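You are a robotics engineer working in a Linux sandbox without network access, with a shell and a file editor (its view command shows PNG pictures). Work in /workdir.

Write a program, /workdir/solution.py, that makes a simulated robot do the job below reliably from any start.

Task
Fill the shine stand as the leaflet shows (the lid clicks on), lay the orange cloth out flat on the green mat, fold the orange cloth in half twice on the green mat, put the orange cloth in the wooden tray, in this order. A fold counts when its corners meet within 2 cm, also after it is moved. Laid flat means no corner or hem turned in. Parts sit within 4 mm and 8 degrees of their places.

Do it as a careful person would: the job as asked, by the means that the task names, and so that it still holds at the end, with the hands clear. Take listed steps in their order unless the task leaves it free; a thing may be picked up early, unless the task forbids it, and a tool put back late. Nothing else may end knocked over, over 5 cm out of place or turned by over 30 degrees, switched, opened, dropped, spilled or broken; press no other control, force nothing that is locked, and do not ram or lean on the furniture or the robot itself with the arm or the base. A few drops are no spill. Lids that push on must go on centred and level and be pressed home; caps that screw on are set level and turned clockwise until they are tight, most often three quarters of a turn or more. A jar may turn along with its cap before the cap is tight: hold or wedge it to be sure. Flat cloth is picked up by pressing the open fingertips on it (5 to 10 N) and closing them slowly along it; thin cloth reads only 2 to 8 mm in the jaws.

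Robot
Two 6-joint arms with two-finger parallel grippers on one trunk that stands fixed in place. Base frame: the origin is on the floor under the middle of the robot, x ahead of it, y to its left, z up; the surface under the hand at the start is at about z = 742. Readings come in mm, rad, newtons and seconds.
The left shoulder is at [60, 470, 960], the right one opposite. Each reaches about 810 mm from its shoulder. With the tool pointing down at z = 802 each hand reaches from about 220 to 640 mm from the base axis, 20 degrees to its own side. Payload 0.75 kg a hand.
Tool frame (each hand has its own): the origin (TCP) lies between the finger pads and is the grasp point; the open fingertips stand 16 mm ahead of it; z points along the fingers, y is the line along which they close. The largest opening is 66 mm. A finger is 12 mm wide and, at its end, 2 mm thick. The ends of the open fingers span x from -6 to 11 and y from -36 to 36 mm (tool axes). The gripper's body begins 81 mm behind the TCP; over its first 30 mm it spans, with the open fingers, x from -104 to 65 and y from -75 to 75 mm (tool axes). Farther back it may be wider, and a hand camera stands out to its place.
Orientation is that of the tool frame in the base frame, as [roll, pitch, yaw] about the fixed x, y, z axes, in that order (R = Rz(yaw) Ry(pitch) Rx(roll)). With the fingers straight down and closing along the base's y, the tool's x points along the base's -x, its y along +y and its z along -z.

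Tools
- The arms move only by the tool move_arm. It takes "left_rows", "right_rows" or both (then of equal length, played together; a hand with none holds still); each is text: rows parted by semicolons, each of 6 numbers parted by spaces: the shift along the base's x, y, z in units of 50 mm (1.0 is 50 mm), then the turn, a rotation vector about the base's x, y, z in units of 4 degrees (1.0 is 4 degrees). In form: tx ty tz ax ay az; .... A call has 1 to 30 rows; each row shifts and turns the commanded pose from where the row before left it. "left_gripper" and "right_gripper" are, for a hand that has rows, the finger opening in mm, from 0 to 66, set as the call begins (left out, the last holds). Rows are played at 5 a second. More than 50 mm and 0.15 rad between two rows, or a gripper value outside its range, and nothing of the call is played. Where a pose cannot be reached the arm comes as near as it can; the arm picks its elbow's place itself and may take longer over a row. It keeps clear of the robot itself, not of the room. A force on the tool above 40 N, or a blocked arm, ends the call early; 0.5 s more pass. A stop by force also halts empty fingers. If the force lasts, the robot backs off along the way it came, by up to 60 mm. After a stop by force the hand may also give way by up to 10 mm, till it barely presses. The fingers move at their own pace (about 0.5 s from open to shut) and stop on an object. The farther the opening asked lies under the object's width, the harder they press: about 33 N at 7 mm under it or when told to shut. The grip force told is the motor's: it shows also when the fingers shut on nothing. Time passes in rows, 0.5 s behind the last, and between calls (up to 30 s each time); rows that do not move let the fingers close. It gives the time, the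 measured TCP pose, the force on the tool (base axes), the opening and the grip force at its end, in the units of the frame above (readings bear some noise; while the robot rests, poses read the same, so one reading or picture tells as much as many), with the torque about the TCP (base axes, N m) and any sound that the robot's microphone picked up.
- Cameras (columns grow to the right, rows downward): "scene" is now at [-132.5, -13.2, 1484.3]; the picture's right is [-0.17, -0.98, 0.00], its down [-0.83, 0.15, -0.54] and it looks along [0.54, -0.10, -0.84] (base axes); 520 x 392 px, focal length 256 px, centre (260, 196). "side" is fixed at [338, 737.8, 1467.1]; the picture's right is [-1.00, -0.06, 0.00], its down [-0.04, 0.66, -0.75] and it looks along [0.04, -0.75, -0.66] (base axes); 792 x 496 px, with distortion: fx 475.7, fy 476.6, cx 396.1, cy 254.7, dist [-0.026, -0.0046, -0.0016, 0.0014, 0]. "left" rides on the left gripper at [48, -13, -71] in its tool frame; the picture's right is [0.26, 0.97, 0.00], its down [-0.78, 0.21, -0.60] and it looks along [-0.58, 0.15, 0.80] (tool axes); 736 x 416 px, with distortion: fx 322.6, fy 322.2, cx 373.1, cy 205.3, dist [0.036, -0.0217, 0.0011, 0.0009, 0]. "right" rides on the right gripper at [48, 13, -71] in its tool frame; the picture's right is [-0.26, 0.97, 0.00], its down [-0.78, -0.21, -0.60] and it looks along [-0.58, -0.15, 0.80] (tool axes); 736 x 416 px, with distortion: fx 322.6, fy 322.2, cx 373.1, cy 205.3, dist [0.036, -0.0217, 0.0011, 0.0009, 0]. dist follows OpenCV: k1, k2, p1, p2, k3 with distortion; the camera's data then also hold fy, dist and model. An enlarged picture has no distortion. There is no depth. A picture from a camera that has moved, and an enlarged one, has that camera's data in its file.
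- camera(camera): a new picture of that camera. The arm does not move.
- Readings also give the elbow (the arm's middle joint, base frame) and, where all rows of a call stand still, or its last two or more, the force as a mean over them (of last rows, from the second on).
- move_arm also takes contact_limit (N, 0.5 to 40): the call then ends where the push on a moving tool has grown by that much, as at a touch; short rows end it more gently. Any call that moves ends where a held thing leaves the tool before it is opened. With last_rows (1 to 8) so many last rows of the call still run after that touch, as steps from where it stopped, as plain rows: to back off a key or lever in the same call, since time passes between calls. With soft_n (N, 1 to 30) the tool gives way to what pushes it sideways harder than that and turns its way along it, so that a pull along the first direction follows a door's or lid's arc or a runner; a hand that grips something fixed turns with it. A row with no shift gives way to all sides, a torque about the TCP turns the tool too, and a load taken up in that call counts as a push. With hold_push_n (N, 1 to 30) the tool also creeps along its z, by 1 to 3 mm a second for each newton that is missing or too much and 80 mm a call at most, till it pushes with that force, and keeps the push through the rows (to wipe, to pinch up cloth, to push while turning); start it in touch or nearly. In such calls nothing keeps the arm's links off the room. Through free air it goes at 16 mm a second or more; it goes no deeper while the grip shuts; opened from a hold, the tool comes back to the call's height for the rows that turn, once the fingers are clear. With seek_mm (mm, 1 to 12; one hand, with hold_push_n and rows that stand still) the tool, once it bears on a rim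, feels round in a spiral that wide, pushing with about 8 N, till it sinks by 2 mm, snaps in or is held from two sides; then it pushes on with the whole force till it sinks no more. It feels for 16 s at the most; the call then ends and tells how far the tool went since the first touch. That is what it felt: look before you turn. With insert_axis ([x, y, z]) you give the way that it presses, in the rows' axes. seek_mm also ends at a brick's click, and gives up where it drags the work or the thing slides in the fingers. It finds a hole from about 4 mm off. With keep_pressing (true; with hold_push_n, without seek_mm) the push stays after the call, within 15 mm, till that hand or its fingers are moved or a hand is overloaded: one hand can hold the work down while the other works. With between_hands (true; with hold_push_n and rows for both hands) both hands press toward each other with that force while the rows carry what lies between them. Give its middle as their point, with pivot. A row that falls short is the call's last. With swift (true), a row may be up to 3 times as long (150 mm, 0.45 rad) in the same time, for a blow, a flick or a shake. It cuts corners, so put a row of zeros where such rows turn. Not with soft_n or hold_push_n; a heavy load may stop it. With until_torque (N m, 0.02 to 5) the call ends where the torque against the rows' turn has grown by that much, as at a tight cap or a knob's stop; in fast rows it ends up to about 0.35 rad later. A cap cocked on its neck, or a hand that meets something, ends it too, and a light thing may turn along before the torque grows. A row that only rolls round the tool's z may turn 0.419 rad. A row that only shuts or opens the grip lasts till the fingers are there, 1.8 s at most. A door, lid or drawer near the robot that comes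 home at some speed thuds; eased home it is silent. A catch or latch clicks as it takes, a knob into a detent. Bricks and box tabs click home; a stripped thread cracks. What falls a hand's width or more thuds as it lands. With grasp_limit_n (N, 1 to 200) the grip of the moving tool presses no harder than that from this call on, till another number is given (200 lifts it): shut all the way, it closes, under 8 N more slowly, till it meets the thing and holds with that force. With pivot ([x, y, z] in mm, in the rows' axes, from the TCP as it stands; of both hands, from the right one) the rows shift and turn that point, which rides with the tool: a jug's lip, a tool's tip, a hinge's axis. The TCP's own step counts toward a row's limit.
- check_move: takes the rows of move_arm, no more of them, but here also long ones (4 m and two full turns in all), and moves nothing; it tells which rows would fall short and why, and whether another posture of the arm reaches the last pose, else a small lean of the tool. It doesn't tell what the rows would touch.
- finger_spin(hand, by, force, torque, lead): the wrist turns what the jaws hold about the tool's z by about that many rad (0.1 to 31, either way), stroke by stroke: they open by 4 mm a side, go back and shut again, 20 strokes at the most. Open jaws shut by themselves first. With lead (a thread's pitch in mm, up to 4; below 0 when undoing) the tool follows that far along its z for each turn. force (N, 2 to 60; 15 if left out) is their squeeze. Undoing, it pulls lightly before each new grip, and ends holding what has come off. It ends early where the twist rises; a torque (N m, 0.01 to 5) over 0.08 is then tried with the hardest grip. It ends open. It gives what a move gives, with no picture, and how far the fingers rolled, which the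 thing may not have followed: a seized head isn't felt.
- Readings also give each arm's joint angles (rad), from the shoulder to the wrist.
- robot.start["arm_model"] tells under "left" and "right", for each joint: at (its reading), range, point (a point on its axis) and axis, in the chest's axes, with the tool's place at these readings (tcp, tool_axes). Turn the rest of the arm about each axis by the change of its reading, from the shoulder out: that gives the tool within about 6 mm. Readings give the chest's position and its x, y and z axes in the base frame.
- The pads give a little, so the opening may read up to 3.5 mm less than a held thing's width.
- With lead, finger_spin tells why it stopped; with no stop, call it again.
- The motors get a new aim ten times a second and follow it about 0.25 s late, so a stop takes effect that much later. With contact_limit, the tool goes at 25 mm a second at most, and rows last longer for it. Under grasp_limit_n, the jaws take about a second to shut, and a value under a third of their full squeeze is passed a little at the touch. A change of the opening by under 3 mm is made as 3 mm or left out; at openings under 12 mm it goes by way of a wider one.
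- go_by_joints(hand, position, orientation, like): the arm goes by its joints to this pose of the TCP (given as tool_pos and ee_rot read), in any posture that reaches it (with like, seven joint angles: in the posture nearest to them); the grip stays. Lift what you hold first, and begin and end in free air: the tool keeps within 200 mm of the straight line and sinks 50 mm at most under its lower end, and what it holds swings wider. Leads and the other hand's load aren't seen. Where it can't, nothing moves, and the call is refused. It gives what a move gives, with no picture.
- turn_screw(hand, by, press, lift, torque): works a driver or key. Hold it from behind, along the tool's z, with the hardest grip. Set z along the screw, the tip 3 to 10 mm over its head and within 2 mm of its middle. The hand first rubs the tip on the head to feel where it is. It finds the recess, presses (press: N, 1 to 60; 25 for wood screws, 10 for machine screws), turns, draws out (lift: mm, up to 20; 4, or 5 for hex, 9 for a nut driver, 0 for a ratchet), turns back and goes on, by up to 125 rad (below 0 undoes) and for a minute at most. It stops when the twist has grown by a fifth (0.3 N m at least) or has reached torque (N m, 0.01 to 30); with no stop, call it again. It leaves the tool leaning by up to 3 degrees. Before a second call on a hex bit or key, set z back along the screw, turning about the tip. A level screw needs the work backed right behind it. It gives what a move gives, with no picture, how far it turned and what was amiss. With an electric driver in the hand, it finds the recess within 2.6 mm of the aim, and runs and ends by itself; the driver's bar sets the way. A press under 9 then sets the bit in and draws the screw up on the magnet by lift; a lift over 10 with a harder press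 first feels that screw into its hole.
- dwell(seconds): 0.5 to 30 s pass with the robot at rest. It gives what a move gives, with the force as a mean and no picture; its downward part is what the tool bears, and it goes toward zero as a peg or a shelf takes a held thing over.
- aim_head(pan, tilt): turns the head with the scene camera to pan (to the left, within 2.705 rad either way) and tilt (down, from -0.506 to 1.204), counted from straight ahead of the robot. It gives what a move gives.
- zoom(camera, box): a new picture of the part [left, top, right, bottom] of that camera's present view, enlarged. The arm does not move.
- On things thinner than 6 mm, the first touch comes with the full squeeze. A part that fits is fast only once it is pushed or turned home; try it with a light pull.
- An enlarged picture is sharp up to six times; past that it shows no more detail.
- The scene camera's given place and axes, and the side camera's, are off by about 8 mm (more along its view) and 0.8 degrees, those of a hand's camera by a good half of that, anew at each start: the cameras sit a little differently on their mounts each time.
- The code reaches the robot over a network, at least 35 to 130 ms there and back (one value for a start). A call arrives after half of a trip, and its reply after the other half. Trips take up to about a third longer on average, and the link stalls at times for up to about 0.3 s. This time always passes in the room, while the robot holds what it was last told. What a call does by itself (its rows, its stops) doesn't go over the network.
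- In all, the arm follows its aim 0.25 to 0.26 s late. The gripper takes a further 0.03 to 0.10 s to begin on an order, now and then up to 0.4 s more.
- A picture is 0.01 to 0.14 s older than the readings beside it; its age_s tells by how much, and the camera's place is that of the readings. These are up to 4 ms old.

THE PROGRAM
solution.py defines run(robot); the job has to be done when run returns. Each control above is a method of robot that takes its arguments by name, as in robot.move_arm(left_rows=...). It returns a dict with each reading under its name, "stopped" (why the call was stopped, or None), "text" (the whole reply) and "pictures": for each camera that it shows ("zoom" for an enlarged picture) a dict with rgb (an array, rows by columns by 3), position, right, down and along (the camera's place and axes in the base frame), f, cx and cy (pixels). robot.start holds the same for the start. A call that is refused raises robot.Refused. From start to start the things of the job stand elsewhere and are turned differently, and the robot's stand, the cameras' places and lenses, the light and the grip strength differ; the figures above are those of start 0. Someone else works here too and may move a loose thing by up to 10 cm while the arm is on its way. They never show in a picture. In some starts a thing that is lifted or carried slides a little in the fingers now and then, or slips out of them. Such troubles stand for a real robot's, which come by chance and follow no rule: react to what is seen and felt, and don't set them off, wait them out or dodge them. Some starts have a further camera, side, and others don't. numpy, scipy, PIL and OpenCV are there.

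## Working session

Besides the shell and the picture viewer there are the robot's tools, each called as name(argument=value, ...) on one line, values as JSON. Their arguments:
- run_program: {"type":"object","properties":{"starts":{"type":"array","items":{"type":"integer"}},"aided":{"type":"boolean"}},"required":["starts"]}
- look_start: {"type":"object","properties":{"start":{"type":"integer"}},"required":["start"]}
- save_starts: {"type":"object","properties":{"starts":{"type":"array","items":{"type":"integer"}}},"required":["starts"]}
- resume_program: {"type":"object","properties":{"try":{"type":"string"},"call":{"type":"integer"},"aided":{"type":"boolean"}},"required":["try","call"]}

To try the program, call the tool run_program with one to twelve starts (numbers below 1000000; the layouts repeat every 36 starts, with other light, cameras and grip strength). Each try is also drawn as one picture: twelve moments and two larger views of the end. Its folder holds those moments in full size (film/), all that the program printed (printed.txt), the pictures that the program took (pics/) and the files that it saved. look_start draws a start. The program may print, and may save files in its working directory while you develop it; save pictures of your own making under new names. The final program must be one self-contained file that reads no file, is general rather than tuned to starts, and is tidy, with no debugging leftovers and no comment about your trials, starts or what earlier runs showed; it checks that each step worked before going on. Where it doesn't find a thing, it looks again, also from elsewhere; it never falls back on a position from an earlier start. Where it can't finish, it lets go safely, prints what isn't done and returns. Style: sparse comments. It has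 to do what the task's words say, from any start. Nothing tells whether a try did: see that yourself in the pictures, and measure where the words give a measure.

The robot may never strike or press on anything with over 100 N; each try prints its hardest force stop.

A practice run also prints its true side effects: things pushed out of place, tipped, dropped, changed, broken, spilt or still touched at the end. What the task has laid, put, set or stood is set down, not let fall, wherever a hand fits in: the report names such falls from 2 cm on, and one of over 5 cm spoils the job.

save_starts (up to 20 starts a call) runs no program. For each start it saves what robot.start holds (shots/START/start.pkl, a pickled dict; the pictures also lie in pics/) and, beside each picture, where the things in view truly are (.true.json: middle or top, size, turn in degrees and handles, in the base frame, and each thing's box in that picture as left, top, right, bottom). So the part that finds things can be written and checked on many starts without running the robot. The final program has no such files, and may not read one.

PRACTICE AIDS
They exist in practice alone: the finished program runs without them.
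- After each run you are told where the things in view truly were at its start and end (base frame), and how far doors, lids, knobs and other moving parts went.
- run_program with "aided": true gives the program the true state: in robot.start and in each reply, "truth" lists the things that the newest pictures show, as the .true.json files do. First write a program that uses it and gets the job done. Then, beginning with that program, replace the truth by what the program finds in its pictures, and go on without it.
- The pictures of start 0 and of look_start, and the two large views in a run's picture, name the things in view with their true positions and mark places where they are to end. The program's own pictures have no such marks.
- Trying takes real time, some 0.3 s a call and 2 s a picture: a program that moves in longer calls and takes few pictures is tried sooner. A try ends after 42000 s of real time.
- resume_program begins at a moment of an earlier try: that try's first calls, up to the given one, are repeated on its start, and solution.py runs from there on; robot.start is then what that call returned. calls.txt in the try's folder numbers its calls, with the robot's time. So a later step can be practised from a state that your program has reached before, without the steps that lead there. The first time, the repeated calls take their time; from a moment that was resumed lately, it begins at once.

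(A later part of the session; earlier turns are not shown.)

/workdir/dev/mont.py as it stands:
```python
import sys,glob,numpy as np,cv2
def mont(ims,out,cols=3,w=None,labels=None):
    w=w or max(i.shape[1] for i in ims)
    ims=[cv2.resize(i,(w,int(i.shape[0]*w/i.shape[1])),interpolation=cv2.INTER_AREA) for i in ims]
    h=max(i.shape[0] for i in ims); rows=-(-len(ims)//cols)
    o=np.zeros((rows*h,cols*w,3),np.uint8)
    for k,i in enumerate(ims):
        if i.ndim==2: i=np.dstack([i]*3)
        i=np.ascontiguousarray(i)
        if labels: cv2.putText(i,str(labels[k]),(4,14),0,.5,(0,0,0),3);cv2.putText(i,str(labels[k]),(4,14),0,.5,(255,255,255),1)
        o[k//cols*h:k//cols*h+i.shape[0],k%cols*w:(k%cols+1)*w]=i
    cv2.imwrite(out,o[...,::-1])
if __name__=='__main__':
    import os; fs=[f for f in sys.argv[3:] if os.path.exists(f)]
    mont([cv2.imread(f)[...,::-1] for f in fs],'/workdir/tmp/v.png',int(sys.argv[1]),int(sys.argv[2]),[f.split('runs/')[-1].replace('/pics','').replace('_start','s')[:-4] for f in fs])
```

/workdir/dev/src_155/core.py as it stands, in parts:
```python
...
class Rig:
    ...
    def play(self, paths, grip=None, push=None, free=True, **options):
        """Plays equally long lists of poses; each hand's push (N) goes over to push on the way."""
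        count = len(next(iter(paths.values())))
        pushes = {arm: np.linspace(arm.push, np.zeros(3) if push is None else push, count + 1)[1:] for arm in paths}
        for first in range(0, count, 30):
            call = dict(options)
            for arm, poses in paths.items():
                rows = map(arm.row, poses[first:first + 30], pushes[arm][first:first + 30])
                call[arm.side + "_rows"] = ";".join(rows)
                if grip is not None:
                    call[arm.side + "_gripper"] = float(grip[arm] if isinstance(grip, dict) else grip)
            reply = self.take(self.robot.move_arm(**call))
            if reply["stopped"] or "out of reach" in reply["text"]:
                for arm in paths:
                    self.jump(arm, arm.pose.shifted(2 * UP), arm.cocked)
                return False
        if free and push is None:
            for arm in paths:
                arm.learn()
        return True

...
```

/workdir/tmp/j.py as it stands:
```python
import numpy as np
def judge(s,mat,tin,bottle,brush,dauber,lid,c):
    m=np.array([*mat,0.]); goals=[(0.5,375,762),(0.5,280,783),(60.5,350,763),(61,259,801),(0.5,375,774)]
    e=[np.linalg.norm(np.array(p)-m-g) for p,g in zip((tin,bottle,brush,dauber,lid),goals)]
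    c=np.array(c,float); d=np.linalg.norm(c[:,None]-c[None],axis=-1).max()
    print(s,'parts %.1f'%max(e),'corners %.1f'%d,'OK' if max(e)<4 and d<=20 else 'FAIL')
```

View /workdir/runs/155_start997/film.png

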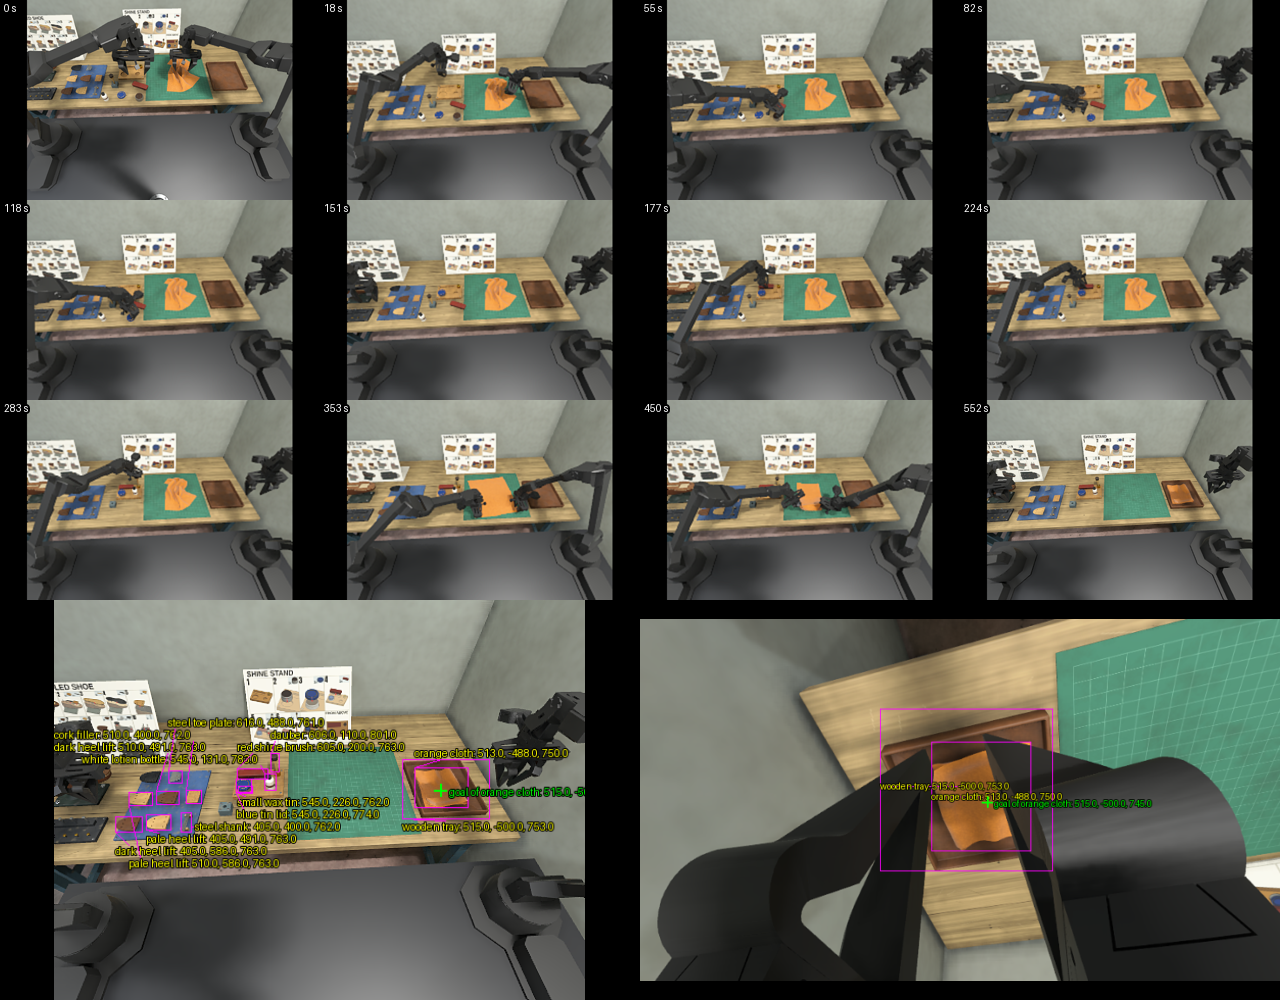

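run_program(starts=[1009,1010,1011,1012,1013,1014,1015,1016,1017,1018,1019,1020])

```text
start 1009: the program ran to its end; ended at 449 s after 302 calls; force stops 0; side effects: none; picture: runs/156_start1009/film.png
truly, at the start (base frame, mm): small wax tin middle [241.0, 160.0, 754.0], turned 138.0 degrees; white lotion bottle middle [260.0, 334.0, 775.0], turned 57.0 degrees; red shine brush middle [347.0, 161.0, 756.0], turned 128.0 degrees; dauber middle [355.0, 330.0, 797.0], turned -90.0 degrees; blue tin lid middle [252.0, 263.0, 745.0], turned 96.0 degrees; orange cloth middle [457.0, -59.0, 753.0], its own corners [[545.0, 43.0, 744.0], [607.0, -102.0, 743.0], [417.0, -199.0, 743.0], [280.0, 29.0, 743.0]], 52% lying open; green mat top [445.0, -100.0, 742.0], turned -90.0 degrees; wooden tray top [415.0, -450.0, 745.0], turned -90.0 degrees; steel shank middle [305.0, 450.0, 762.0], turned 0.0 degrees; cork filler middle [410.0, 450.0, 762.0], turned 0.0 degrees; pale heel lift middle [305.0, 541.0, 763.0], turned -90.0 degrees; dark heel lift middle [410.0, 541.0, 763.0], turned -90.0 degrees; steel toe plate middle [516.0, 538.0, 761.0], turned -90.0 degrees
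truly, at the end (base frame, mm): small wax tin middle [445.0, 275.0, 762.0], turned 124.0 degrees; white lotion bottle middle [445.0, 181.0, 783.0], turned 28.0 degrees; red shine brush middle [505.0, 250.0, 763.0], turned 90.0 degrees; dauber middle [507.0, 159.0, 801.0], turned -91.0 degrees; blue tin lid middle [445.0, 275.0, 774.0], turned 111.0 degrees; orange cloth middle [413.0, -445.0, 750.0], its own corners [[506.0, -373.0, 751.0], [496.0, -378.0, 746.0], [501.0, -377.0, 747.0], [491.0, -375.0, 750.0]], 26% lying open; green mat top [445.0, -100.0, 742.0], turned -90.0 degrees; wooden tray top [415.0, -450.0, 745.0], turned -90.0 degrees; steel shank middle [305.0, 450.0, 762.0], turned 0.0 degrees; pale heel lift middle [305.0, 541.0, 763.0], turned -90.0 degrees; cork filler middle [410.0, 450.0, 762.0], turned 0.0 degrees; dark heel lift middle [410.0, 541.0, 763.0], turned -90.0 degrees; wooden tray middle [415.0, -450.0, 753.0], turned -90.0 degrees; dark heel lift middle [305.0, 636.0, 763.0], turned -90.0 degrees; pale heel lift middle [410.0, 636.0, 763.0], turned -90.0 degrees; steel toe plate middle [516.0, 538.0, 761.0], turned -90.0 degrees
The job is done.

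start 1010: the program ran to its end; ended at 478 s after 324 calls; force stops 0; side effects: none; picture: runs/156_start1010/film.png
truly, at the start (base frame, mm): small wax tin middle [346.0, 220.0, 754.0], turned -91.0 degrees; white lotion bottle middle [277.0, 337.0, 775.0], turned 16.0 degrees; red shine brush middle [412.0, 205.0, 755.0], turned -93.0 degrees; dauber middle [405.0, 330.0, 797.0], turned -90.0 degrees; blue tin lid middle [487.0, 374.0, 745.0], turned 3.0 degrees; orange cloth middle [465.0, -57.0, 753.0], its own corners [[538.0, 55.0, 744.0], [622.0, -76.0, 743.0], [438.0, -206.0, 743.0], [276.0, 5.0, 743.0]], 52% lying open; green mat top [495.0, -100.0, 742.0], turned -90.0 degrees; wooden tray top [465.0, -450.0, 745.0], turned -90.0 degrees; steel shank middle [355.0, 450.0, 762.0], turned 0.0 degrees; cork filler middle [460.0, 450.0, 762.0], turned 0.0 degrees; pale heel lift middle [355.0, 541.0, 763.0], turned -90.0 degrees; wooden tray middle [465.0, -450.0, 753.0], turned -90.0 degrees; dark heel lift middle [460.0, 541.0, 763.0], turned -90.0 degrees
truly, at the end (base frame, mm): small wax tin middle [495.0, 276.0, 762.0], turned -75.0 degrees; white lotion bottle middle [495.0, 180.0, 783.0], turned 16.0 degrees; red shine brush middle [555.0, 251.0, 763.0], turned -90.0 degrees; dauber middle [556.0, 159.0, 801.0], turned -110.0 degrees; blue tin lid middle [495.0, 276.0, 774.0], turned -72.0 degrees; orange cloth middle [462.0, -444.0, 750.0], its own corners [[552.0, -374.0, 751.0], [547.0, -374.0, 746.0], [549.0, -373.0, 747.0], [542.0, -385.0, 750.0]], 25% lying open; green mat top [495.0, -100.0, 742.0], turned -90.0 degrees; wooden tray top [465.0, -450.0, 745.0], turned -90.0 degrees; steel shank middle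 [355.0, 450.0, 762.0], turned 0.0 degrees; pale heel lift middle [355.0, 541.0, 763.0], turned -90.0 degrees; dark heel lift middle [355.0, 636.0, 763.0], turned -90.0 degrees; cork filler middle [460.0, 450.0, 762.0], turned 0.0 degrees; dark heel lift middle [460.0, 541.0, 763.0], turned -90.0 degrees; wooden tray middle [465.0, -450.0, 753.0], turned -90.0 degrees; pale heel lift middle [460.0, 636.0, 763.0], turned -90.0 degrees; steel toe plate middle [566.0, 538.0, 761.0], turned -90.0 degrees
The job is done.

start 1011: the program ran to its end; ended at 455 s after 307 calls; force stops 0; side effects: none; picture: runs/156_start1011/film.png
truly, at the start (base frame, mm): small wax tin middle [305.0, 183.0, 754.0], turned 148.0 degrees; white lotion bottle middle [502.0, 366.0, 775.0], turned 154.0 degrees; red shine brush middle [406.0, 233.0, 755.0], turned -81.0 degrees; dauber middle [405.0, 330.0, 797.0], turned -90.0 degrees; blue tin lid middle [332.0, 305.0, 745.0], turned -2.0 degrees; orange cloth middle [461.0, -101.0, 753.0], its own corners [[550.0, -1.0, 744.0], [613.0, -147.0, 743.0], [410.0, -242.0, 743.0], [287.0, -7.0, 743.0]], 52% lying open; green mat top [495.0, -100.0, 742.0], turned -90.0 degrees; wooden tray top [465.0, -450.0, 745.0], turned -90.0 degrees; steel shank middle [355.0, 450.0, 762.0], turned 0.0 degrees; cork filler middle [460.0, 450.0, 762.0], turned 0.0 degrees
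truly, at the end (base frame, mm): small wax tin middle [496.0, 274.0, 762.0], turned 178.0 degrees; white lotion bottle middle [496.0, 180.0, 783.0], turned 140.0 degrees; red shine brush middle [557.0, 251.0, 763.0], turned -90.0 degrees; dauber middle [557.0, 159.0, 801.0], turned -105.0 degrees; blue tin lid middle [496.0, 274.0, 774.0], turned -2.0 degrees; orange cloth middle [460.0, -445.0, 750.0], its own corners [[548.0, -370.0, 750.0], [544.0, -376.0, 746.0], [546.0, -378.0, 747.0], [537.0, -377.0, 749.0]], 26% lying open; green mat top [495.0, -100.0, 742.0], turned -90.0 degrees; wooden tray top [465.0, -450.0, 745.0], turned -90.0 degrees; steel shank middle [355.0, 450.0, 762.0], turned 0.0 degrees; pale heel lift middle [355.0, 541.0, 763.0], turned -90.0 degrees; cork filler middle [460.0, 450.0, 762.0], turned 0.0 degrees; dark heel lift middle [355.0, 636.0, 763.0], turned -90.0 degrees; dark heel lift middle [460.0, 541.0, 763.0], turned -90.0 degrees; wooden tray middle [465.0, -450.0, 753.0], turned -90.0 degrees; pale heel lift middle [460.0, 636.0, 763.0], turned -90.0 degrees; steel toe plate middle [566.0, 538.0, 761.0], turned -90.0 degrees
The job is done.

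start 1012: the program ran to its end; ended at 450 s after 287 calls; force stops 0; side effects: none; picture: runs/156_start1012/film.png
truly, at the start (base frame, mm): small wax tin middle [480.0, 358.0, 754.0], turned 55.0 degrees; white lotion bottle middle [297.0, 305.0, 775.0], turned -129.0 degrees; red shine brush middle [370.0, 193.0, 755.0], turned 87.0 degrees; dauber middle [405.0, 330.0, 797.0], turned -90.0 degrees; blue tin lid middle [298.0, 380.0, 745.0], turned 7.0 degrees; orange cloth middle [519.0, -73.0, 753.0], its own corners [[587.0, 41.0, 745.0], [676.0, -89.0, 743.0], [500.0, -219.0, 743.0], [331.0, -14.0, 743.0]], 52% lying open; green mat top [495.0, -100.0, 742.0], turned -90.0 degrees; wooden tray top [465.0, -450.0, 745.0], turned -90.0 degrees; steel shank middle [355.0, 450.0, 762.0], turned 0.0 degrees; cork filler middle [460.0, 450.0, 762.0], turned 0.0 degrees
truly, at the end (base frame, mm): small wax tin middle [495.0, 276.0, 762.0], turned -48.0 degrees; white lotion bottle middle [495.0, 181.0, 783.0], turned -127.0 degrees; red shine brush middle [556.0, 250.0, 763.0], turned 90.0 degrees; dauber middle [557.0, 159.0, 801.0], turned -104.0 degrees; blue tin lid middle [495.0, 276.0, 774.0], turned 50.0 degrees; orange cloth middle [461.0, -446.0, 750.0], its own corners [[552.0, -374.0, 752.0], [544.0, -377.0, 746.0], [550.0, -380.0, 746.0], [541.0, -379.0, 749.0]], 26% lying open; green mat top [495.0, -100.0, 742.0], turned -90.0 degrees; wooden tray top [465.0, -450.0, 745.0], turned -90.0 degrees; steel shank middle [355.0, 450.0, 762.0], turned 0.0 degrees; pale heel lift middle [355.0, 541.0, 763.0], turned -90.0 degrees; cork filler middle [460.0, 450.0, 762.0], turned 0.0 degrees; dark heel lift middle [355.0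, 636.0, 763.0], turned -90.0 degrees; dark heel lift middle [460.0, 541.0, 763.0], turned -90.0 degrees; wooden tray middle [465.0, -450.0, 753.0], turned -90.0 degrees; pale heel lift middle [460.0, 636.0, 763.0], turned -90.0 degrees; steel toe plate middle [566.0, 538.0, 761.0], turned -90.0 degrees
The job is done.

start 1013: the program ran to its end; ended at 489 s after 305 calls; force stops 0; side effects: none; picture: runs/156_start1013/film.png
truly, at the start (base frame, mm): small wax tin middle [346.0, 110.0, 754.0], turned 154.0 degrees; white lotion bottle middle [350.0, 237.0, 775.0], turned -147.0 degrees; red shine brush middle [446.0, 107.0, 756.0], turned 115.0 degrees; dauber middle [455.0, 280.0, 797.0], turned -90.0 degrees; blue tin lid middle [590.0, 302.0, 745.0], turned -35.0 degrees; orange cloth middle [527.0, -128.0, 753.0], its own corners [[588.0, -11.0, 744.0], [685.0, -136.0, 743.0], [512.0, -275.0, 743.0], [336.0, -83.0, 743.0]], 51% lying open; green mat top [545.0, -150.0, 742.0], turned -90.0 degrees; wooden tray top [515.0, -500.0, 745.0], turned -90.0 degrees; steel shank middle [405.0, 400.0, 762.0], turned 0.0 degrees; cork filler middle [510.0, 400.0, 762.0], turned 0.0 degrees; pale heel lift middle [405.0, 491.0, 763.0], turned -90.0 degrees; wooden tray middle [515.0, -500.0, 753.0], turned -90.0 degrees
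truly, at the end (base frame, mm): small wax tin middle [545.0, 226.0, 762.0], turned -172.0 degrees; white lotion bottle middle [545.0, 131.0, 783.0], turned -132.0 degrees; red shine brush middle [606.0, 200.0, 763.0], turned 90.0 degrees; dauber middle [606.0, 109.0, 801.0], turned -90.0 degrees; blue tin lid middle [545.0, 226.0, 774.0], turned 11.0 degrees; orange cloth middle [510.0, -491.0, 750.0], its own corners [[599.0, -415.0, 750.0], [589.0, -418.0, 746.0], [593.0, -420.0, 747.0], [586.0, -419.0, 749.0]], 25% lying open; green mat top [545.0, -150.0, 742.0], turned -90.0 degrees; wooden tray top [515.0, -500.0, 745.0], turned -90.0 degrees; pale heel lift middle [405.0, 491.0, 763.0], turned -90.0 degrees; steel shank middle [405.0, 400.0, 762.0], turned 0.0 degrees; dark heel lift middle [405.0, 586.0, 763.0], turned -90.0 degrees; dark heel lift middle [510.0, 491.0, 763.0], turned -90.0 degrees; cork filler middle [510.0, 400.0, 762.0], turned 0.0 degrees; wooden tray middle [515.0, -500.0, 753.0], turned -90.0 degrees; pale heel lift middle [510.0, 586.0, 763.0], turned -90.0 degrees; steel toe plate middle [616.0, 488.0, 761.0], turned -90.0 degrees
The job is done.

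start 1014: the program ran to its end; ended at 485 s after 311 calls; force stops 0; side effects: none; picture: runs/156_start1014/film.png
truly, at the start (base frame, mm): small wax tin middle [318.0, 138.0, 756.0], turned -92.0 degrees; white lotion bottle middle [314.0, 367.0, 775.0], turned -25.0 degrees; red shine brush middle [323.0, 255.0, 755.0], turned 140.0 degrees; dauber middle [405.0, 330.0, 797.0], turned -90.0 degrees; blue tin lid middle [543.0, 363.0, 745.0], turned -177.0 degrees; orange cloth middle [486.0, -140.0, 753.0], its own corners [[595.0, -63.0, 744.0], [622.0, -219.0, 743.0], [403.0, -266.0, 743.0], [335.0, -11.0, 743.0]], 52% lying open; green mat top [495.0, -100.0, 742.0], turned -90.0 degrees; wooden tray top [465.0, -450.0, 745.0], turned -90.0 degrees; steel shank middle [355.0, 450.0, 762.0], turned 0.0 degrees; wooden tray middle [465.0, -450.0, 753.0], turned -90.0 degrees; cork filler middle [460.0, 450.0, 762.0], turned 0.0 degrees
truly, at the end (base frame, mm): small wax tin middle [495.0, 276.0, 762.0], turned -75.0 degrees; white lotion bottle middle [496.0, 181.0, 783.0], turned -40.0 degrees; red shine brush middle [555.0, 250.0, 763.0], turned 90.0 degrees; dauber middle [556.0, 159.0, 801.0], turned -105.0 degrees; blue tin lid middle [495.0, 276.0, 774.0], turned -132.0 degrees; orange cloth middle [465.0, -444.0, 750.0], its own corners [[561.0, -386.0, 751.0], [554.0, -378.0, 746.0], [556.0, -378.0, 747.0], [546.0, -394.0, 750.0]], 26% lying open; green mat top [495.0, -100.0, 742.0], turned -90.0 degrees; wooden tray top [465.0, -450.0, 745.0], turned -90.0 degrees; steel shank middle [355.0, 450.0, 762.0], turned 0.0 degrees; pale heel lift middle [355.0, 541.0, 763.0], turned -90.0 degrees; cork filler middle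 [460.0, 450.0, 762.0], turned 0.0 degrees; dark heel lift middle [355.0, 636.0, 763.0], turned -90.0 degrees; dark heel lift middle [460.0, 541.0, 763.0], turned -90.0 degrees; wooden tray middle [465.0, -450.0, 753.0], turned -90.0 degrees; pale heel lift middle [460.0, 636.0, 763.0], turned -90.0 degrees; steel toe plate middle [566.0, 538.0, 761.0], turned -90.0 degrees
The job is done.

start 1015: the program ran to its end; ended at 553 s after 359 calls; force stops 1, the hardest at 43 N; side effects: none; picture: runs/156_start1015/film.png
truly, at the start (base frame, mm): small wax tin middle [250.0, 124.0, 754.0], turned -81.0 degrees; white lotion bottle middle [274.0, 306.0, 775.0], turned 52.0 degrees; red shine brush middle [348.0, 124.0, 755.0], turned 99.0 degrees; dauber middle [355.0, 280.0, 797.0], turned -90.0 degrees; blue tin lid middle [246.0, 223.0, 745.0], turned 100.0 degrees; orange cloth middle [448.0, -110.0, 753.0], its own corners [[516.0, 4.0, 744.0], [603.0, -128.0, 743.0], [424.0, -259.0, 743.0], [261.0, -54.0, 743.0]], 51% lying open; green mat top [445.0, -150.0, 742.0], turned -90.0 degrees; wooden tray top [415.0, -500.0, 745.0], turned -90.0 degrees; steel shank middle [305.0, 400.0, 762.0], turned 0.0 degrees; cork filler middle [410.0, 400.0, 762.0], turned 0.0 degrees; wooden tray middle [415.0, -500.0, 753.0], turned -90.0 degrees; pale heel lift middle [305.0, 491.0, 763.0], turned -90.0 degrees; dark heel lift middle [410.0, 491.0, 763.0], turned -90.0 degrees
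truly, at the end (base frame, mm): small wax tin middle [445.0, 226.0, 762.0], turned -111.0 degrees; white lotion bottle middle [446.0, 131.0, 783.0], turned 37.0 degrees; red shine brush middle [505.0, 201.0, 763.0], turned 90.0 degrees; dauber middle [506.0, 109.0, 801.0], turned -109.0 degrees; blue tin lid middle [445.0, 226.0, 774.0], turned 125.0 degrees; orange cloth middle [412.0, -494.0, 750.0], its own corners [[502.0, -421.0, 753.0], [493.0, -422.0, 746.0], [499.0, -423.0, 746.0], [490.0, -425.0, 750.0]], 26% lying open; green mat top [445.0, -150.0, 742.0], turned -90.0 degrees; wooden tray top [415.0, -500.0, 745.0], turned -90.0 degrees; pale heel lift middle [305.0, 491.0, 763.0], turned -90.0 degrees; steel shank middle [305.0, 400.0, 762.0], turned 0.0 degrees; dark heel lift middle [305.0, 586.0, 763.0], turned -90.0 degrees; dark heel lift middle [410.0, 491.0, 763.0], turned -90.0 degrees; cork filler middle [410.0, 400.0, 762.0], turned 0.0 degrees; wooden tray middle [415.0, -500.0, 753.0], turned -90.0 degrees; pale heel lift middle [410.0, 586.0, 763.0], turned -90.0 degrees; steel toe plate middle [516.0, 488.0, 761.0], turned -90.0 degrees
The job is done.

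start 1016: the program ran to its end; ended at 496 s after 306 calls; force stops 0; side effects: none; picture: runs/156_start1016/film.png
truly, at the start (base frame, mm): small wax tin middle [295.0, 96.0, 754.0], turned 152.0 degrees; white lotion bottle middle [288.0, 283.0, 775.0], turned -95.0 degrees; red shine brush middle [386.0, 135.0, 755.0], turned 112.0 degrees; dauber middle [405.0, 230.0, 797.0], turned -90.0 degrees; blue tin lid middle [295.0, 210.0, 745.0], turned -87.0 degrees; orange cloth middle [543.0, -167.0, 753.0], its own corners [[643.0, -81.0, 744.0], [688.0, -232.0, 743.0], [471.0, -297.0, 743.0], [381.0, -54.0, 743.0]], 52% lying open; green mat top [495.0, -200.0, 742.0], turned -90.0 degrees; wooden tray top [465.0, -550.0, 745.0], turned -90.0 degrees; steel shank middle [355.0, 350.0, 762.0], turned 0.0 degrees; wooden tray middle [465.0, -550.0, 753.0], turned -90.0 degrees; cork filler middle [460.0, 350.0, 762.0], turned 0.0 degrees; pale heel lift middle [355.0, 441.0, 763.0], turned -90.0 degrees; dark heel lift middle [460.0, 441.0, 763.0], turned -90.0 degrees
truly, at the end (base frame, mm): small wax tin middle [495.0, 176.0, 762.0], turned -177.0 degrees; white lotion bottle middle [495.0, 81.0, 783.0], turned -123.0 degrees; red shine brush middle [557.0, 149.0, 763.0], turned 90.0 degrees; dauber middle [557.0, 59.0, 801.0], turned -105.0 degrees; blue tin lid middle [495.0, 176.0, 774.0], turned -178.0 degrees; orange cloth middle [461.0, -546.0, 749.0], its own corners [[554.0, -473.0, 750.0], [544.0, -476.0, 746.0], [546.0, -477.0, 747.0], [540.0, -476.0, 750.0]], 26% lying open; green mat top [495.0, -200.0, 742.0], turned -90.0 degrees; wooden tray top [465.0, -550.0, 745.0], turned -90.0 degrees; pale heel lift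 middle [355.0, 441.0, 763.0], turned -90.0 degrees; dark heel lift middle [355.0, 536.0, 763.0], turned -90.0 degrees; steel shank middle [355.0, 350.0, 762.0], turned 0.0 degrees; dark heel lift middle [460.0, 441.0, 763.0], turned -90.0 degrees; pale heel lift middle [460.0, 536.0, 763.0], turned -90.0 degrees; cork filler middle [460.0, 350.0, 762.0], turned 0.0 degrees; wooden tray middle [465.0, -550.0, 753.0], turned -90.0 degrees; steel toe plate middle [566.0, 438.0, 761.0], turned -90.0 degrees
The job is done.

start 1017: the program ran to its end; ended at 475 s after 317 calls; force stops 0; side effects: none; picture: runs/156_start1017/film.png
truly, at the start (base frame, mm): small wax tin middle [344.0, 170.0, 754.0], turned -172.0 degrees; white lotion bottle middle [506.0, 380.0, 775.0], turned -176.0 degrees; red shine brush middle [409.0, 196.0, 755.0], turned -93.0 degrees; dauber middle [405.0, 330.0, 797.0], turned -90.0 degrees; blue tin lid middle [342.0, 270.0, 745.0], turned 82.0 degrees; orange cloth middle [488.0, -37.0, 753.0], its own corners [[560.0, 77.0, 744.0], [645.0, -59.0, 743.0], [465.0, -181.0, 743.0], [301.0, 25.0, 743.0]], 52% lying open; green mat top [495.0, -100.0, 742.0], turned -90.0 degrees; wooden tray top [465.0, -450.0, 745.0], turned -90.0 degrees; steel shank middle [355.0, 450.0, 762.0], turned 0.0 degrees; cork filler middle [460.0, 450.0, 762.0], turned 0.0 degrees; pale heel lift middle [355.0, 541.0, 763.0], turned -90.0 degrees; wooden tray middle [465.0, -450.0, 753.0], turned -90.0 degrees; dark heel lift middle [460.0, 541.0, 763.0], turned -90.0 degrees
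truly, at the end (base frame, mm): small wax tin middle [495.0, 274.0, 762.0], turned -172.0 degrees; white lotion bottle middle [496.0, 179.0, 783.0], turned 173.0 degrees; red shine brush middle [555.0, 251.0, 763.0], turned -90.0 degrees; dauber middle [556.0, 159.0, 801.0], turned -105.0 degrees; blue tin lid middle [495.0, 274.0, 774.0], turned 67.0 degrees; orange cloth middle [459.0, -446.0, 750.0], its own corners [[552.0, -375.0, 753.0], [545.0, -378.0, 746.0], [548.0, -380.0, 747.0], [539.0, -379.0, 750.0]], 26% lying open; green mat top [495.0, -100.0, 742.0], turned -90.0 degrees; wooden tray top [465.0, -450.0, 745.0], turned -90.0 degrees; steel shank middle [355.0, 450.0, 762.0], turned 0.0 degrees; pale heel lift middle [355.0, 541.0, 763.0], turned -90.0 degrees; cork filler middle [460.0, 450.0, 762.0], turned 0.0 degrees; dark heel lift middle [355.0, 636.0, 763.0], turned -90.0 degrees; dark heel lift middle [460.0, 541.0, 763.0], turned -90.0 degrees; wooden tray middle [465.0, -450.0, 753.0], turned -90.0 degrees; pale heel lift middle [460.0, 636.0, 763.0], turned -90.0 degrees; steel toe plate middle [566.0, 538.0, 761.0], turned -90.0 degrees
The job is done.

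start 1018: the program ran to its end; ended at 677 s after 435 calls; force stops 0; side effects: none; picture: runs/156_start1018/film.png
truly, at the start (base frame, mm): small wax tin middle [313.0, 166.0, 754.0], turned 143.0 degrees; white lotion bottle middle [367.0, 383.0, 775.0], turned 167.0 degrees; red shine brush middle [405.0, 229.0, 755.0], turned -80.0 degrees; dauber middle [405.0, 330.0, 797.0], turned -90.0 degrees; blue tin lid middle [320.0, 289.0, 745.0], turned -137.0 degrees; orange cloth middle [512.0, -77.0, 753.0], its own corners [[587.0, 33.0, 743.0], [668.0, -104.0, 743.0], [482.0, -224.0, 743.0], [328.0, -10.0, 745.0]], 52% lying open; green mat top [495.0, -100.0, 742.0], turned -90.0 degrees; wooden tray top [465.0, -450.0, 745.0], turned -90.0 degrees; steel shank middle [355.0, 450.0, 762.0], turned 0.0 degrees; cork filler middle [460.0, 450.0, 762.0], turned 0.0 degrees; pale heel lift middle [355.0, 541.0, 763.0], turned -90.0 degrees; dark heel lift middle [460.0, 541.0, 763.0], turned -90.0 degrees
truly, at the end (base frame, mm): small wax tin middle [495.0, 276.0, 762.0], turned 159.0 degrees; white lotion bottle middle [496.0, 181.0, 783.0], turned 167.0 degrees; red shine brush middle [555.0, 251.0, 763.0], turned -90.0 degrees; dauber middle [554.0, 160.0, 801.0], turned -92.0 degrees; blue tin lid middle [495.0, 276.0, 774.0], turned -152.0 degrees; orange cloth middle [461.0, -448.0, 750.0], its own corners [[542.0, -372.0, 766.0], [546.0, -376.0, 746.0], [550.0, -380.0, 746.0], [522.0, -380.0, 749.0]], 26% lying open; green mat top [495.0, -100.0, 742.0], turned -90.0 degrees; wooden tray top [465.0, -450.0, 745.0], turned -90.0 degrees; steel shank middle [355.0, 450.0, 762.0], turned 0.0 degrees; pale heel lift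 middle [355.0, 541.0, 763.0], turned -90.0 degrees; dark heel lift middle [355.0, 636.0, 763.0], turned -90.0 degrees; cork filler middle [460.0, 450.0, 762.0], turned 0.0 degrees; dark heel lift middle [460.0, 541.0, 763.0], turned -90.0 degrees; wooden tray middle [465.0, -450.0, 753.0], turned -90.0 degrees; pale heel lift middle [460.0, 636.0, 763.0], turned -90.0 degrees; steel toe plate middle [566.0, 538.0, 761.0], turned -90.0 degrees
Laying the cloth out again: the cloth does not lie flat
Laying the cloth out again: the cloth does not lie flat
The job is done.

start 1019: the program ran to its end; ended at 508 s after 312 calls; force stops 0; side effects: none; picture: runs/156_start1019/film.png
truly, at the start (base frame, mm): small wax tin middle [325.0, 147.0, 754.0], turned -152.0 degrees; white lotion bottle middle [306.0, 364.0, 775.0], turned -131.0 degrees; red shine brush middle [414.0, 207.0, 755.0], turned -83.0 degrees; dauber middle [405.0, 330.0, 797.0], turned -90.0 degrees; blue tin lid middle [334.0, 255.0, 745.0], turned 135.0 degrees; orange cloth middle [540.0, -94.0, 752.0], its own corners [[645.0, -12.0, 744.0], [682.0, -166.0, 743.0], [461.0, -225.0, 743.0], [384.0, 28.0, 743.0]], 53% lying open; green mat top [495.0, -100.0, 742.0], turned -90.0 degrees; wooden tray top [465.0, -450.0, 745.0], turned -90.0 degrees; steel shank middle [355.0, 450.0, 762.0], turned 0.0 degrees; cork filler middle [460.0, 450.0, 762.0], turned 0.0 degrees; pale heel lift middle [355.0, 541.0, 763.0], turned -90.0 degrees; dark heel lift middle [460.0, 541.0, 763.0], turned -90.0 degrees; steel toe plate middle [566.0, 538.0, 761.0], turned -90.0 degrees
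truly, at the end (base frame, mm): small wax tin middle [495.0, 275.0, 762.0], turned -135.0 degrees; white lotion bottle middle [495.0, 181.0, 783.0], turned -145.0 degrees; red shine brush middle [555.0, 251.0, 763.0], turned -90.0 degrees; dauber middle [557.0, 159.0, 801.0], turned -105.0 degrees; blue tin lid middle [495.0, 275.0, 774.0], turned 159.0 degrees; orange cloth middle [462.0, -443.0, 750.0], its own corners [[553.0, -371.0, 750.0], [550.0, -376.0, 746.0], [550.0, -377.0, 747.0], [538.0, -375.0, 750.0]], 25% lying open; green mat top [495.0, -100.0, 742.0], turned -90.0 degrees; wooden tray top [465.0, -450.0, 745.0], turned -90.0 degrees; steel shank middle [355.0, 450.0, 762.0], turned 0.0 degrees; pale heel lift middle [355.0, 541.0, 763.0], turned -90.0 degrees; cork filler middle [460.0, 450.0, 762.0], turned 0.0 degrees; dark heel lift middle [460.0, 541.0, 763.0], turned -90.0 degrees; dark heel lift middle [355.0, 636.0, 763.0], turned -90.0 degrees; wooden tray middle [465.0, -450.0, 753.0], turned -90.0 degrees; pale heel lift middle [460.0, 636.0, 763.0], turned -90.0 degrees; steel toe plate middle [566.0, 538.0, 761.0], turned -90.0 degrees
The job is done.

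start 1020: the program ran to its end; ended at 333 s after 191 calls; force stops 0; side effects: none; picture: runs/156_start1020/film.png
truly, at the start (base frame, mm): small wax tin middle [349.0, 92.0, 754.0], turned -71.0 degrees; white lotion bottle middle [372.0, 274.0, 775.0], turned 178.0 degrees; red shine brush middle [445.0, 120.0, 755.0], turned -109.0 degrees; dauber middle [455.0, 230.0, 797.0], turned -90.0 degrees; blue tin lid middle [451.0, 293.0, 745.0], turned 69.0 degrees; orange cloth middle [505.0, -187.0, 753.0], its own corners [[593.0, -87.0, 744.0], [657.0, -232.0, 743.0], [455.0, -328.0, 743.0], [330.0, -96.0, 743.0]], 52% lying open; green mat top [545.0, -200.0, 742.0], turned -90.0 degrees; wooden tray top [515.0, -550.0, 745.0], turned -90.0 degrees; steel shank middle [405.0, 350.0, 762.0], turned 0.0 degrees
truly, at the end (base frame, mm): small wax tin middle [545.0, 174.0, 762.0], turned -38.0 degrees; white lotion bottle middle [372.0, 274.0, 775.0], turned 178.0 degrees; red shine brush middle [332.0, 131.0, 755.0], turned -68.0 degrees; dauber middle [455.0, 230.0, 797.0], turned -90.0 degrees; blue tin lid middle [545.0, 174.0, 774.0], turned 95.0 degrees; orange cloth middle [505.0, -187.0, 753.0], its own corners [[593.0, -87.0, 744.0], [657.0, -232.0, 743.0], [455.0, -328.0, 743.0], [330.0, -96.0, 743.0]], 52% lying open; green mat top [545.0, -200.0, 742.0], turned -90.0 degrees; wooden tray top [515.0, -550.0, 745.0], turned -90.0 degrees; pale heel lift middle [405.0, 441.0, 763.0], turned -90.0 degrees; dark heel lift middle [405.0, 536.0, 763.0], turned -90.0 degrees; steel shank middle [405.0, 350.0, 762.0], turned 0.0 degrees; dark heel lift middle [510.0, 441.0, 763.0], turned -90.0 degrees; pale heel lift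 middle [510.0, 536.0, 763.0], turned -90.0 degrees; wooden tray middle [515.0, -550.0, 753.0], turned -90.0 degrees; cork filler middle [510.0, 350.0, 762.0], turned 0.0 degrees; steel toe plate middle [616.0, 438.0, 761.0], turned -90.0 degrees
Stopped: the brush could not be set in its place. Not done: fill the shine stand; lay the cloth flat and fold it twice; put the cloth in the tray.
```

```bash
cd /workdir; PYTHONPATH=tmp python3 - <<'EOF'
from j import judge
judge(1009,(445,-100),(445,275,762),(445,181,783),(505,250,763),(507,159,801),(445,275,774),[[506,-373,751],[496,-378,746],[501,-377,747],[491,-375,750]])
judge(1010,(495,-100),(495,276,762),(495,180,783),(555,251,763),(556,159,801),(495,276,774),[[552,-374,751],[547,-374,746],[549,-373,747],[542,-385,750]])
judge(1011,(495,-100),(496,274,762),(496,180,783),(557,251,763),(557,159,801),(496,274,774),[[548,-370,750],[544,-376,746],[546,-378,747],[537,-377,749]])
judge(1012,(495,-100),(495,276,762),(495,181,783),(556,250,763),(557,159,801),(495,276,774),[[552,-374,752],[544,-377,746],[550,-380,746],[541,-379,749]])
judge(1013,(545,-150),(545,226,762),(545,131,783),(606,200,763),(606,109,801),(545,226,774),[[599,-415,750],[589,-418,746],[593,-420,747],[586,-419,749]])
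judge(1014,(495,-100),(495,276,762),(496,181,783),(555,250,763),(556,159,801),(495,276,774),[[561,-386,751],[554,-378,746],[556,-378,747],[546,-394,750]])
judge(1015,(445,-150),(445,226,762),(446,131,783),(505,201,763),(506,109,801),(445,226,774),[[502,-421,753],[493,-422,746],[499,-423,746],[490,-425,750]])
judge(1016,(495,-200),(495,176,762),(495,81,783),(557,149,763),(557,59,801),(495,176,774),[[554,-473,750],[544,-476,746],[546,-477,747],[540,-476,750]])
judge(1017,(495,-100),(495,274,762),(496,179,783),(555,251,763),(556,159,801),(495,274,774),[[552,-375,753],[545,-378,746],[548,-380,747],[539,-379,750]])
judge(1018,(495,-100),(495,276,762),(496,181,783),(555,251,763),(554,160,801),(495,276,774),[[542,-372,766],[546,-376,746],[550,-380,746],[522,-380,749]])
judge(1019,(495,-100),(495,275,762),(495,181,783),(555,251,763),(557,159,801),(495,275,774),[[553,-371,750],[550,-376,746],[550,-377,747],[538,-375,750]])
EOF
awk '{printf "%s:%s:%s ", $1,$2,$4}' runs/156_start1020/calls.txt | sed 's/move_arm/m/g; s/camera/c/g; s/zoom/z/g'; echo; ls runs/156_start1020/pics | tr '\n' ' '; echo; grep -n -i -E "stop|force" runs/156_start1015/calls.txt | head
```

```text
1009 parts 1.1 corners 15.2 OK
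1010 parts 1.1 corners 14.9 OK
1011 parts 1.8 corners 13.1 OK
1012 parts 1.1 corners 12.4 OK
1013 parts 1.1 corners 13.6 OK
1014 parts 1.1 corners 19.1 OK
1015 parts 1.1 corners 13.0 OK
1016 parts 1.8 corners 14.3 OK
1017 parts 1.1 corners 13.9 OK
1018 parts 2.2 corners 28.2 FAIL
1019 parts 1.1 corners 15.5 OK
1:2.0:go_by_joints 2:3.7:go_by_joints 3:4.9:aim_head 4:5.9:dwell 5:6.0:c 6:6.1:z 7:9.7:m 8:9.8:c 9:9.9:c 10:12.8:m 11:12.9:c 12:12.9:c 13:15.5:m 14:15.6:c 15:15.6:c 16:18.6:m 17:18.7:c 18:18.7:c 19:22.7:m 20:22.8:c 21:22.8:c 22:26.0:m 23:26.1:c 24:26.1:c 25:29.1:m 26:29.2:c 27:29.2:c 28:37.5:m 29:37.6:z 30:38.2:z 31:42.0:m 32:42.1:c 33:45.5:m 34:45.5:c 35:48.7:m 36:48.8:z 37:55.4:m 38:55.5:c 39:56.3:m 40:57.2:m 41:58.6:m 42:59.9:m 43:60.8:m 44:64.3:m 45:64.3:c 46:64.4:z 47:65.7:m 48:66.6:m 49:67.6:m 50:69.0:m 51:70.1:m 52:71.5:m 53:72.4:m 54:73.2:m 55:75.0:m 56:75.0:c 57:78.4:m 58:78.4:z 59:78.5:z 60:85.7:m 61:85.7:c 62:86.5:m 63:87.5:m 64:88.7:m 65:89.9:m 66:91.0:m 67:95.2:m 68:95.3:c 69:95.3:z 70:96.5:m 71:97.4:m 72:98.4:m 73:99.7:m 74:100.9:m 75:102.0:m 76:103.3:m 77:104.9:m 78:107.2:m 79:108.6:m 80:110.0:m 81:111.9:m 82:113.5:m 83:113.5:c 84:116.9:m 85:117.0:z 86:117.0:z 87:123.2:m 88:123.3:c 89:124.1:m 90:125.0:m 91:126.4:m 92:127.9:m 93:128.8:m 94:131.2:m 95:132.0:go_by_joints 96:133.8:m 97:133.8:c 98:137.6:m 99:137.6:z 100:142.0:m 101:142.0:c 102:145.4:m 103:145.4:c 104:148.4:m 105:158.2:m 106:158.3:c 107:162.5:m 108:162.6:z 109:166.8:m 110:166.9:c 111:170.2:m 112:170.3:c 113:173.3:m 114:182.7:m 115:182.7:c 116:184.0:m 117:185.4:m 118:186.7:m 119:187.8:m 120:190.2:m 121:191.2:m 122:192.5:m 123:193.7:m 124:195.1:m 125:199.0:m 126:199.1:z 127:203.6:m 128:203.6:c 129:207.0:m 130:207.1:c 131:209.8:m 132:219.2:m 133:219.2:c 134:220.5:m 135:221.5:m 136:222.8:m 137:223.6:m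 138:224.8:m 139:231.4:m 140:233.0:m 141:233.9:m 142:234.9:m 143:236.2:m 144:238.0:m 145:239.4:m 146:245.8:m 147:245.8:z 148:250.3:m 149:250.3:c 150:253.7:m 151:253.8:c 152:256.4:m 153:261.8:m 154:262.6:go_by_joints 155:263.4:m 156:264.1:go_by_joints 157:267.5:m 158:267.5:z 159:272.0:m 160:272.0:c 161:275.4:m 162:275.5:c 163:278.1:m 164:283.6:m 165:284.4:go_by_joints 166:285.1:m 167:285.9:go_by_joints 168:289.3:m 169:289.3:z 170:293.8:m 171:293.8:c 172:297.2:m 173:297.2:c 174:299.8:m 175:305.1:m 176:305.9:go_by_joints 177:306.6:m 178:307.4:go_by_joints 179:310.9:m 180:311.0:z 181:315.5:m 182:315.5:c 183:318.9:m 184:318.9:c 185:321.5:m 186:327.0:m 187:327.7:go_by_joints 188:328.5:m 189:329.3:go_by_joints 190:332.6:m 191:333.4:m 
000_left.json 000_left.png 000_right.json 000_right.png 000_scene.json 000_scene.png 000_side.json 000_side.png 006_scene.json 006_scene.png 007_zoom.json 007_zoom.png 009_left.json 009_left.png 010_right.json 010_right.png 013_left.json 013_left.png 014_right.json 014_right.png 016_left.json 016_left.png 017_right.json 017_right.png 020_left.json 020_left.png 021_right.json 021_right.png 023_left.json 023_left.png 024_right.json 024_right.png 027_left.json 027_left.png 028_right.json 028_right.png 030_left.json 030_left.png 031_right.json 031_right.png 034_zoom.json 034_zoom.png 035_zoom.json 035_zoom.png 037_left.json 037_left.png 040_left.json 040_left.png 042_zoom.json 042_zoom.png 045_left.json 045_left.png 053_left.json 053_left.png 054_zoom.json 054_zoom.png 066_left.json 066_left.png 069_zoom.json 069_zoom.png 070_zoom.json 070_zoom.png 073_left.json 073_left.png 081_left.json 081_left.png 082_zoom.json 082_zoom.png 099_left.json 099_left.png 102_zoom.json 102_zoom.png 103_zoom.json 103_zoom.png 106_left.json 106_left.png 116_left.json 116_left.png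 118_zoom.json 118_zoom.png 121_left.json 121_left.png 123_left.json 123_left.png 127_left.json 127_left.png 129_zoom.json 129_zoom.png 132_left.json 132_left.png 134_left.json 134_left.png 138_left.json 138_left.png 150_zoom.json 150_zoom.png 153_left.json 153_left.png 155_left.json 155_left.png 159_left.json 159_left.png 175_zoom.json 175_zoom.png 177_left.json 177_left.png 179_left.json 179_left.png 187_zoom.json 187_zoom.png 189_left.json 189_left.png 191_left.json 191_left.png 199_zoom.json 199_zoom.png 202_left.json 202_left.png 204_left.json 204_left.png 212_zoom.json 212_zoom.png 214_left.json 214_left.png 216_left.json 216_left.png 
```

```bash
cd /workdir; P=runs/156_start1020/pics; python3 dev/mont.py 3 520 $P/103_zoom.png $P/106_left.png $P/116_left.png $P/118_zoom.png $P/127_left.png $P/129_zoom.png $P/138_left.png $P/150_zoom.png $P/159_left.png $P/175_zoom.png $P/177_left.png $P/179_left.png
```

```text
(no output)
```

View /workdir/tmp/v.png

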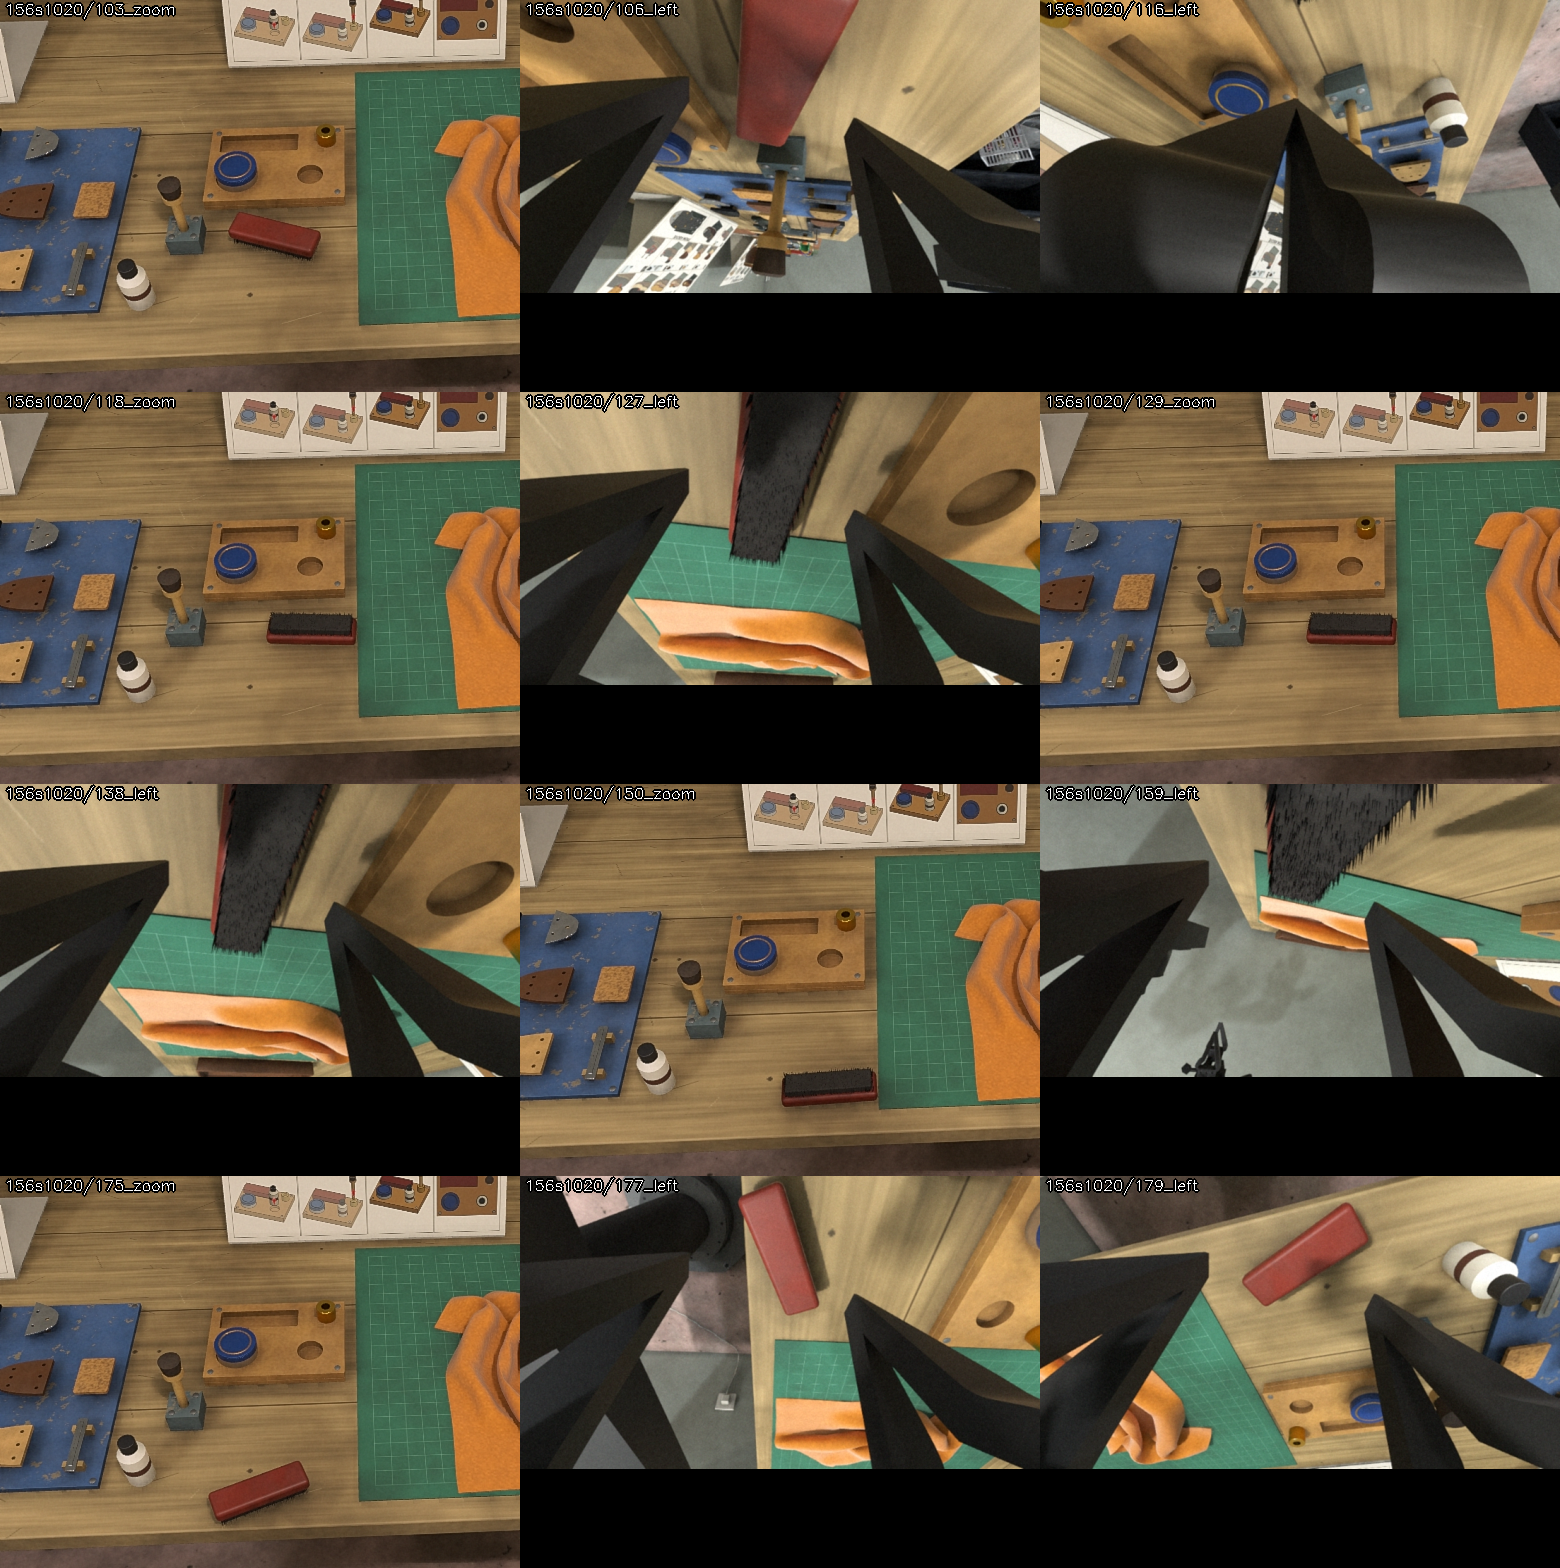

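save_starts(starts=[1020])

```text
shots/1020: start.pkl, pics/000_scene.true.json, pics/000_right.true.json, pics/000_left.true.json, pics/000_side.true.json
```

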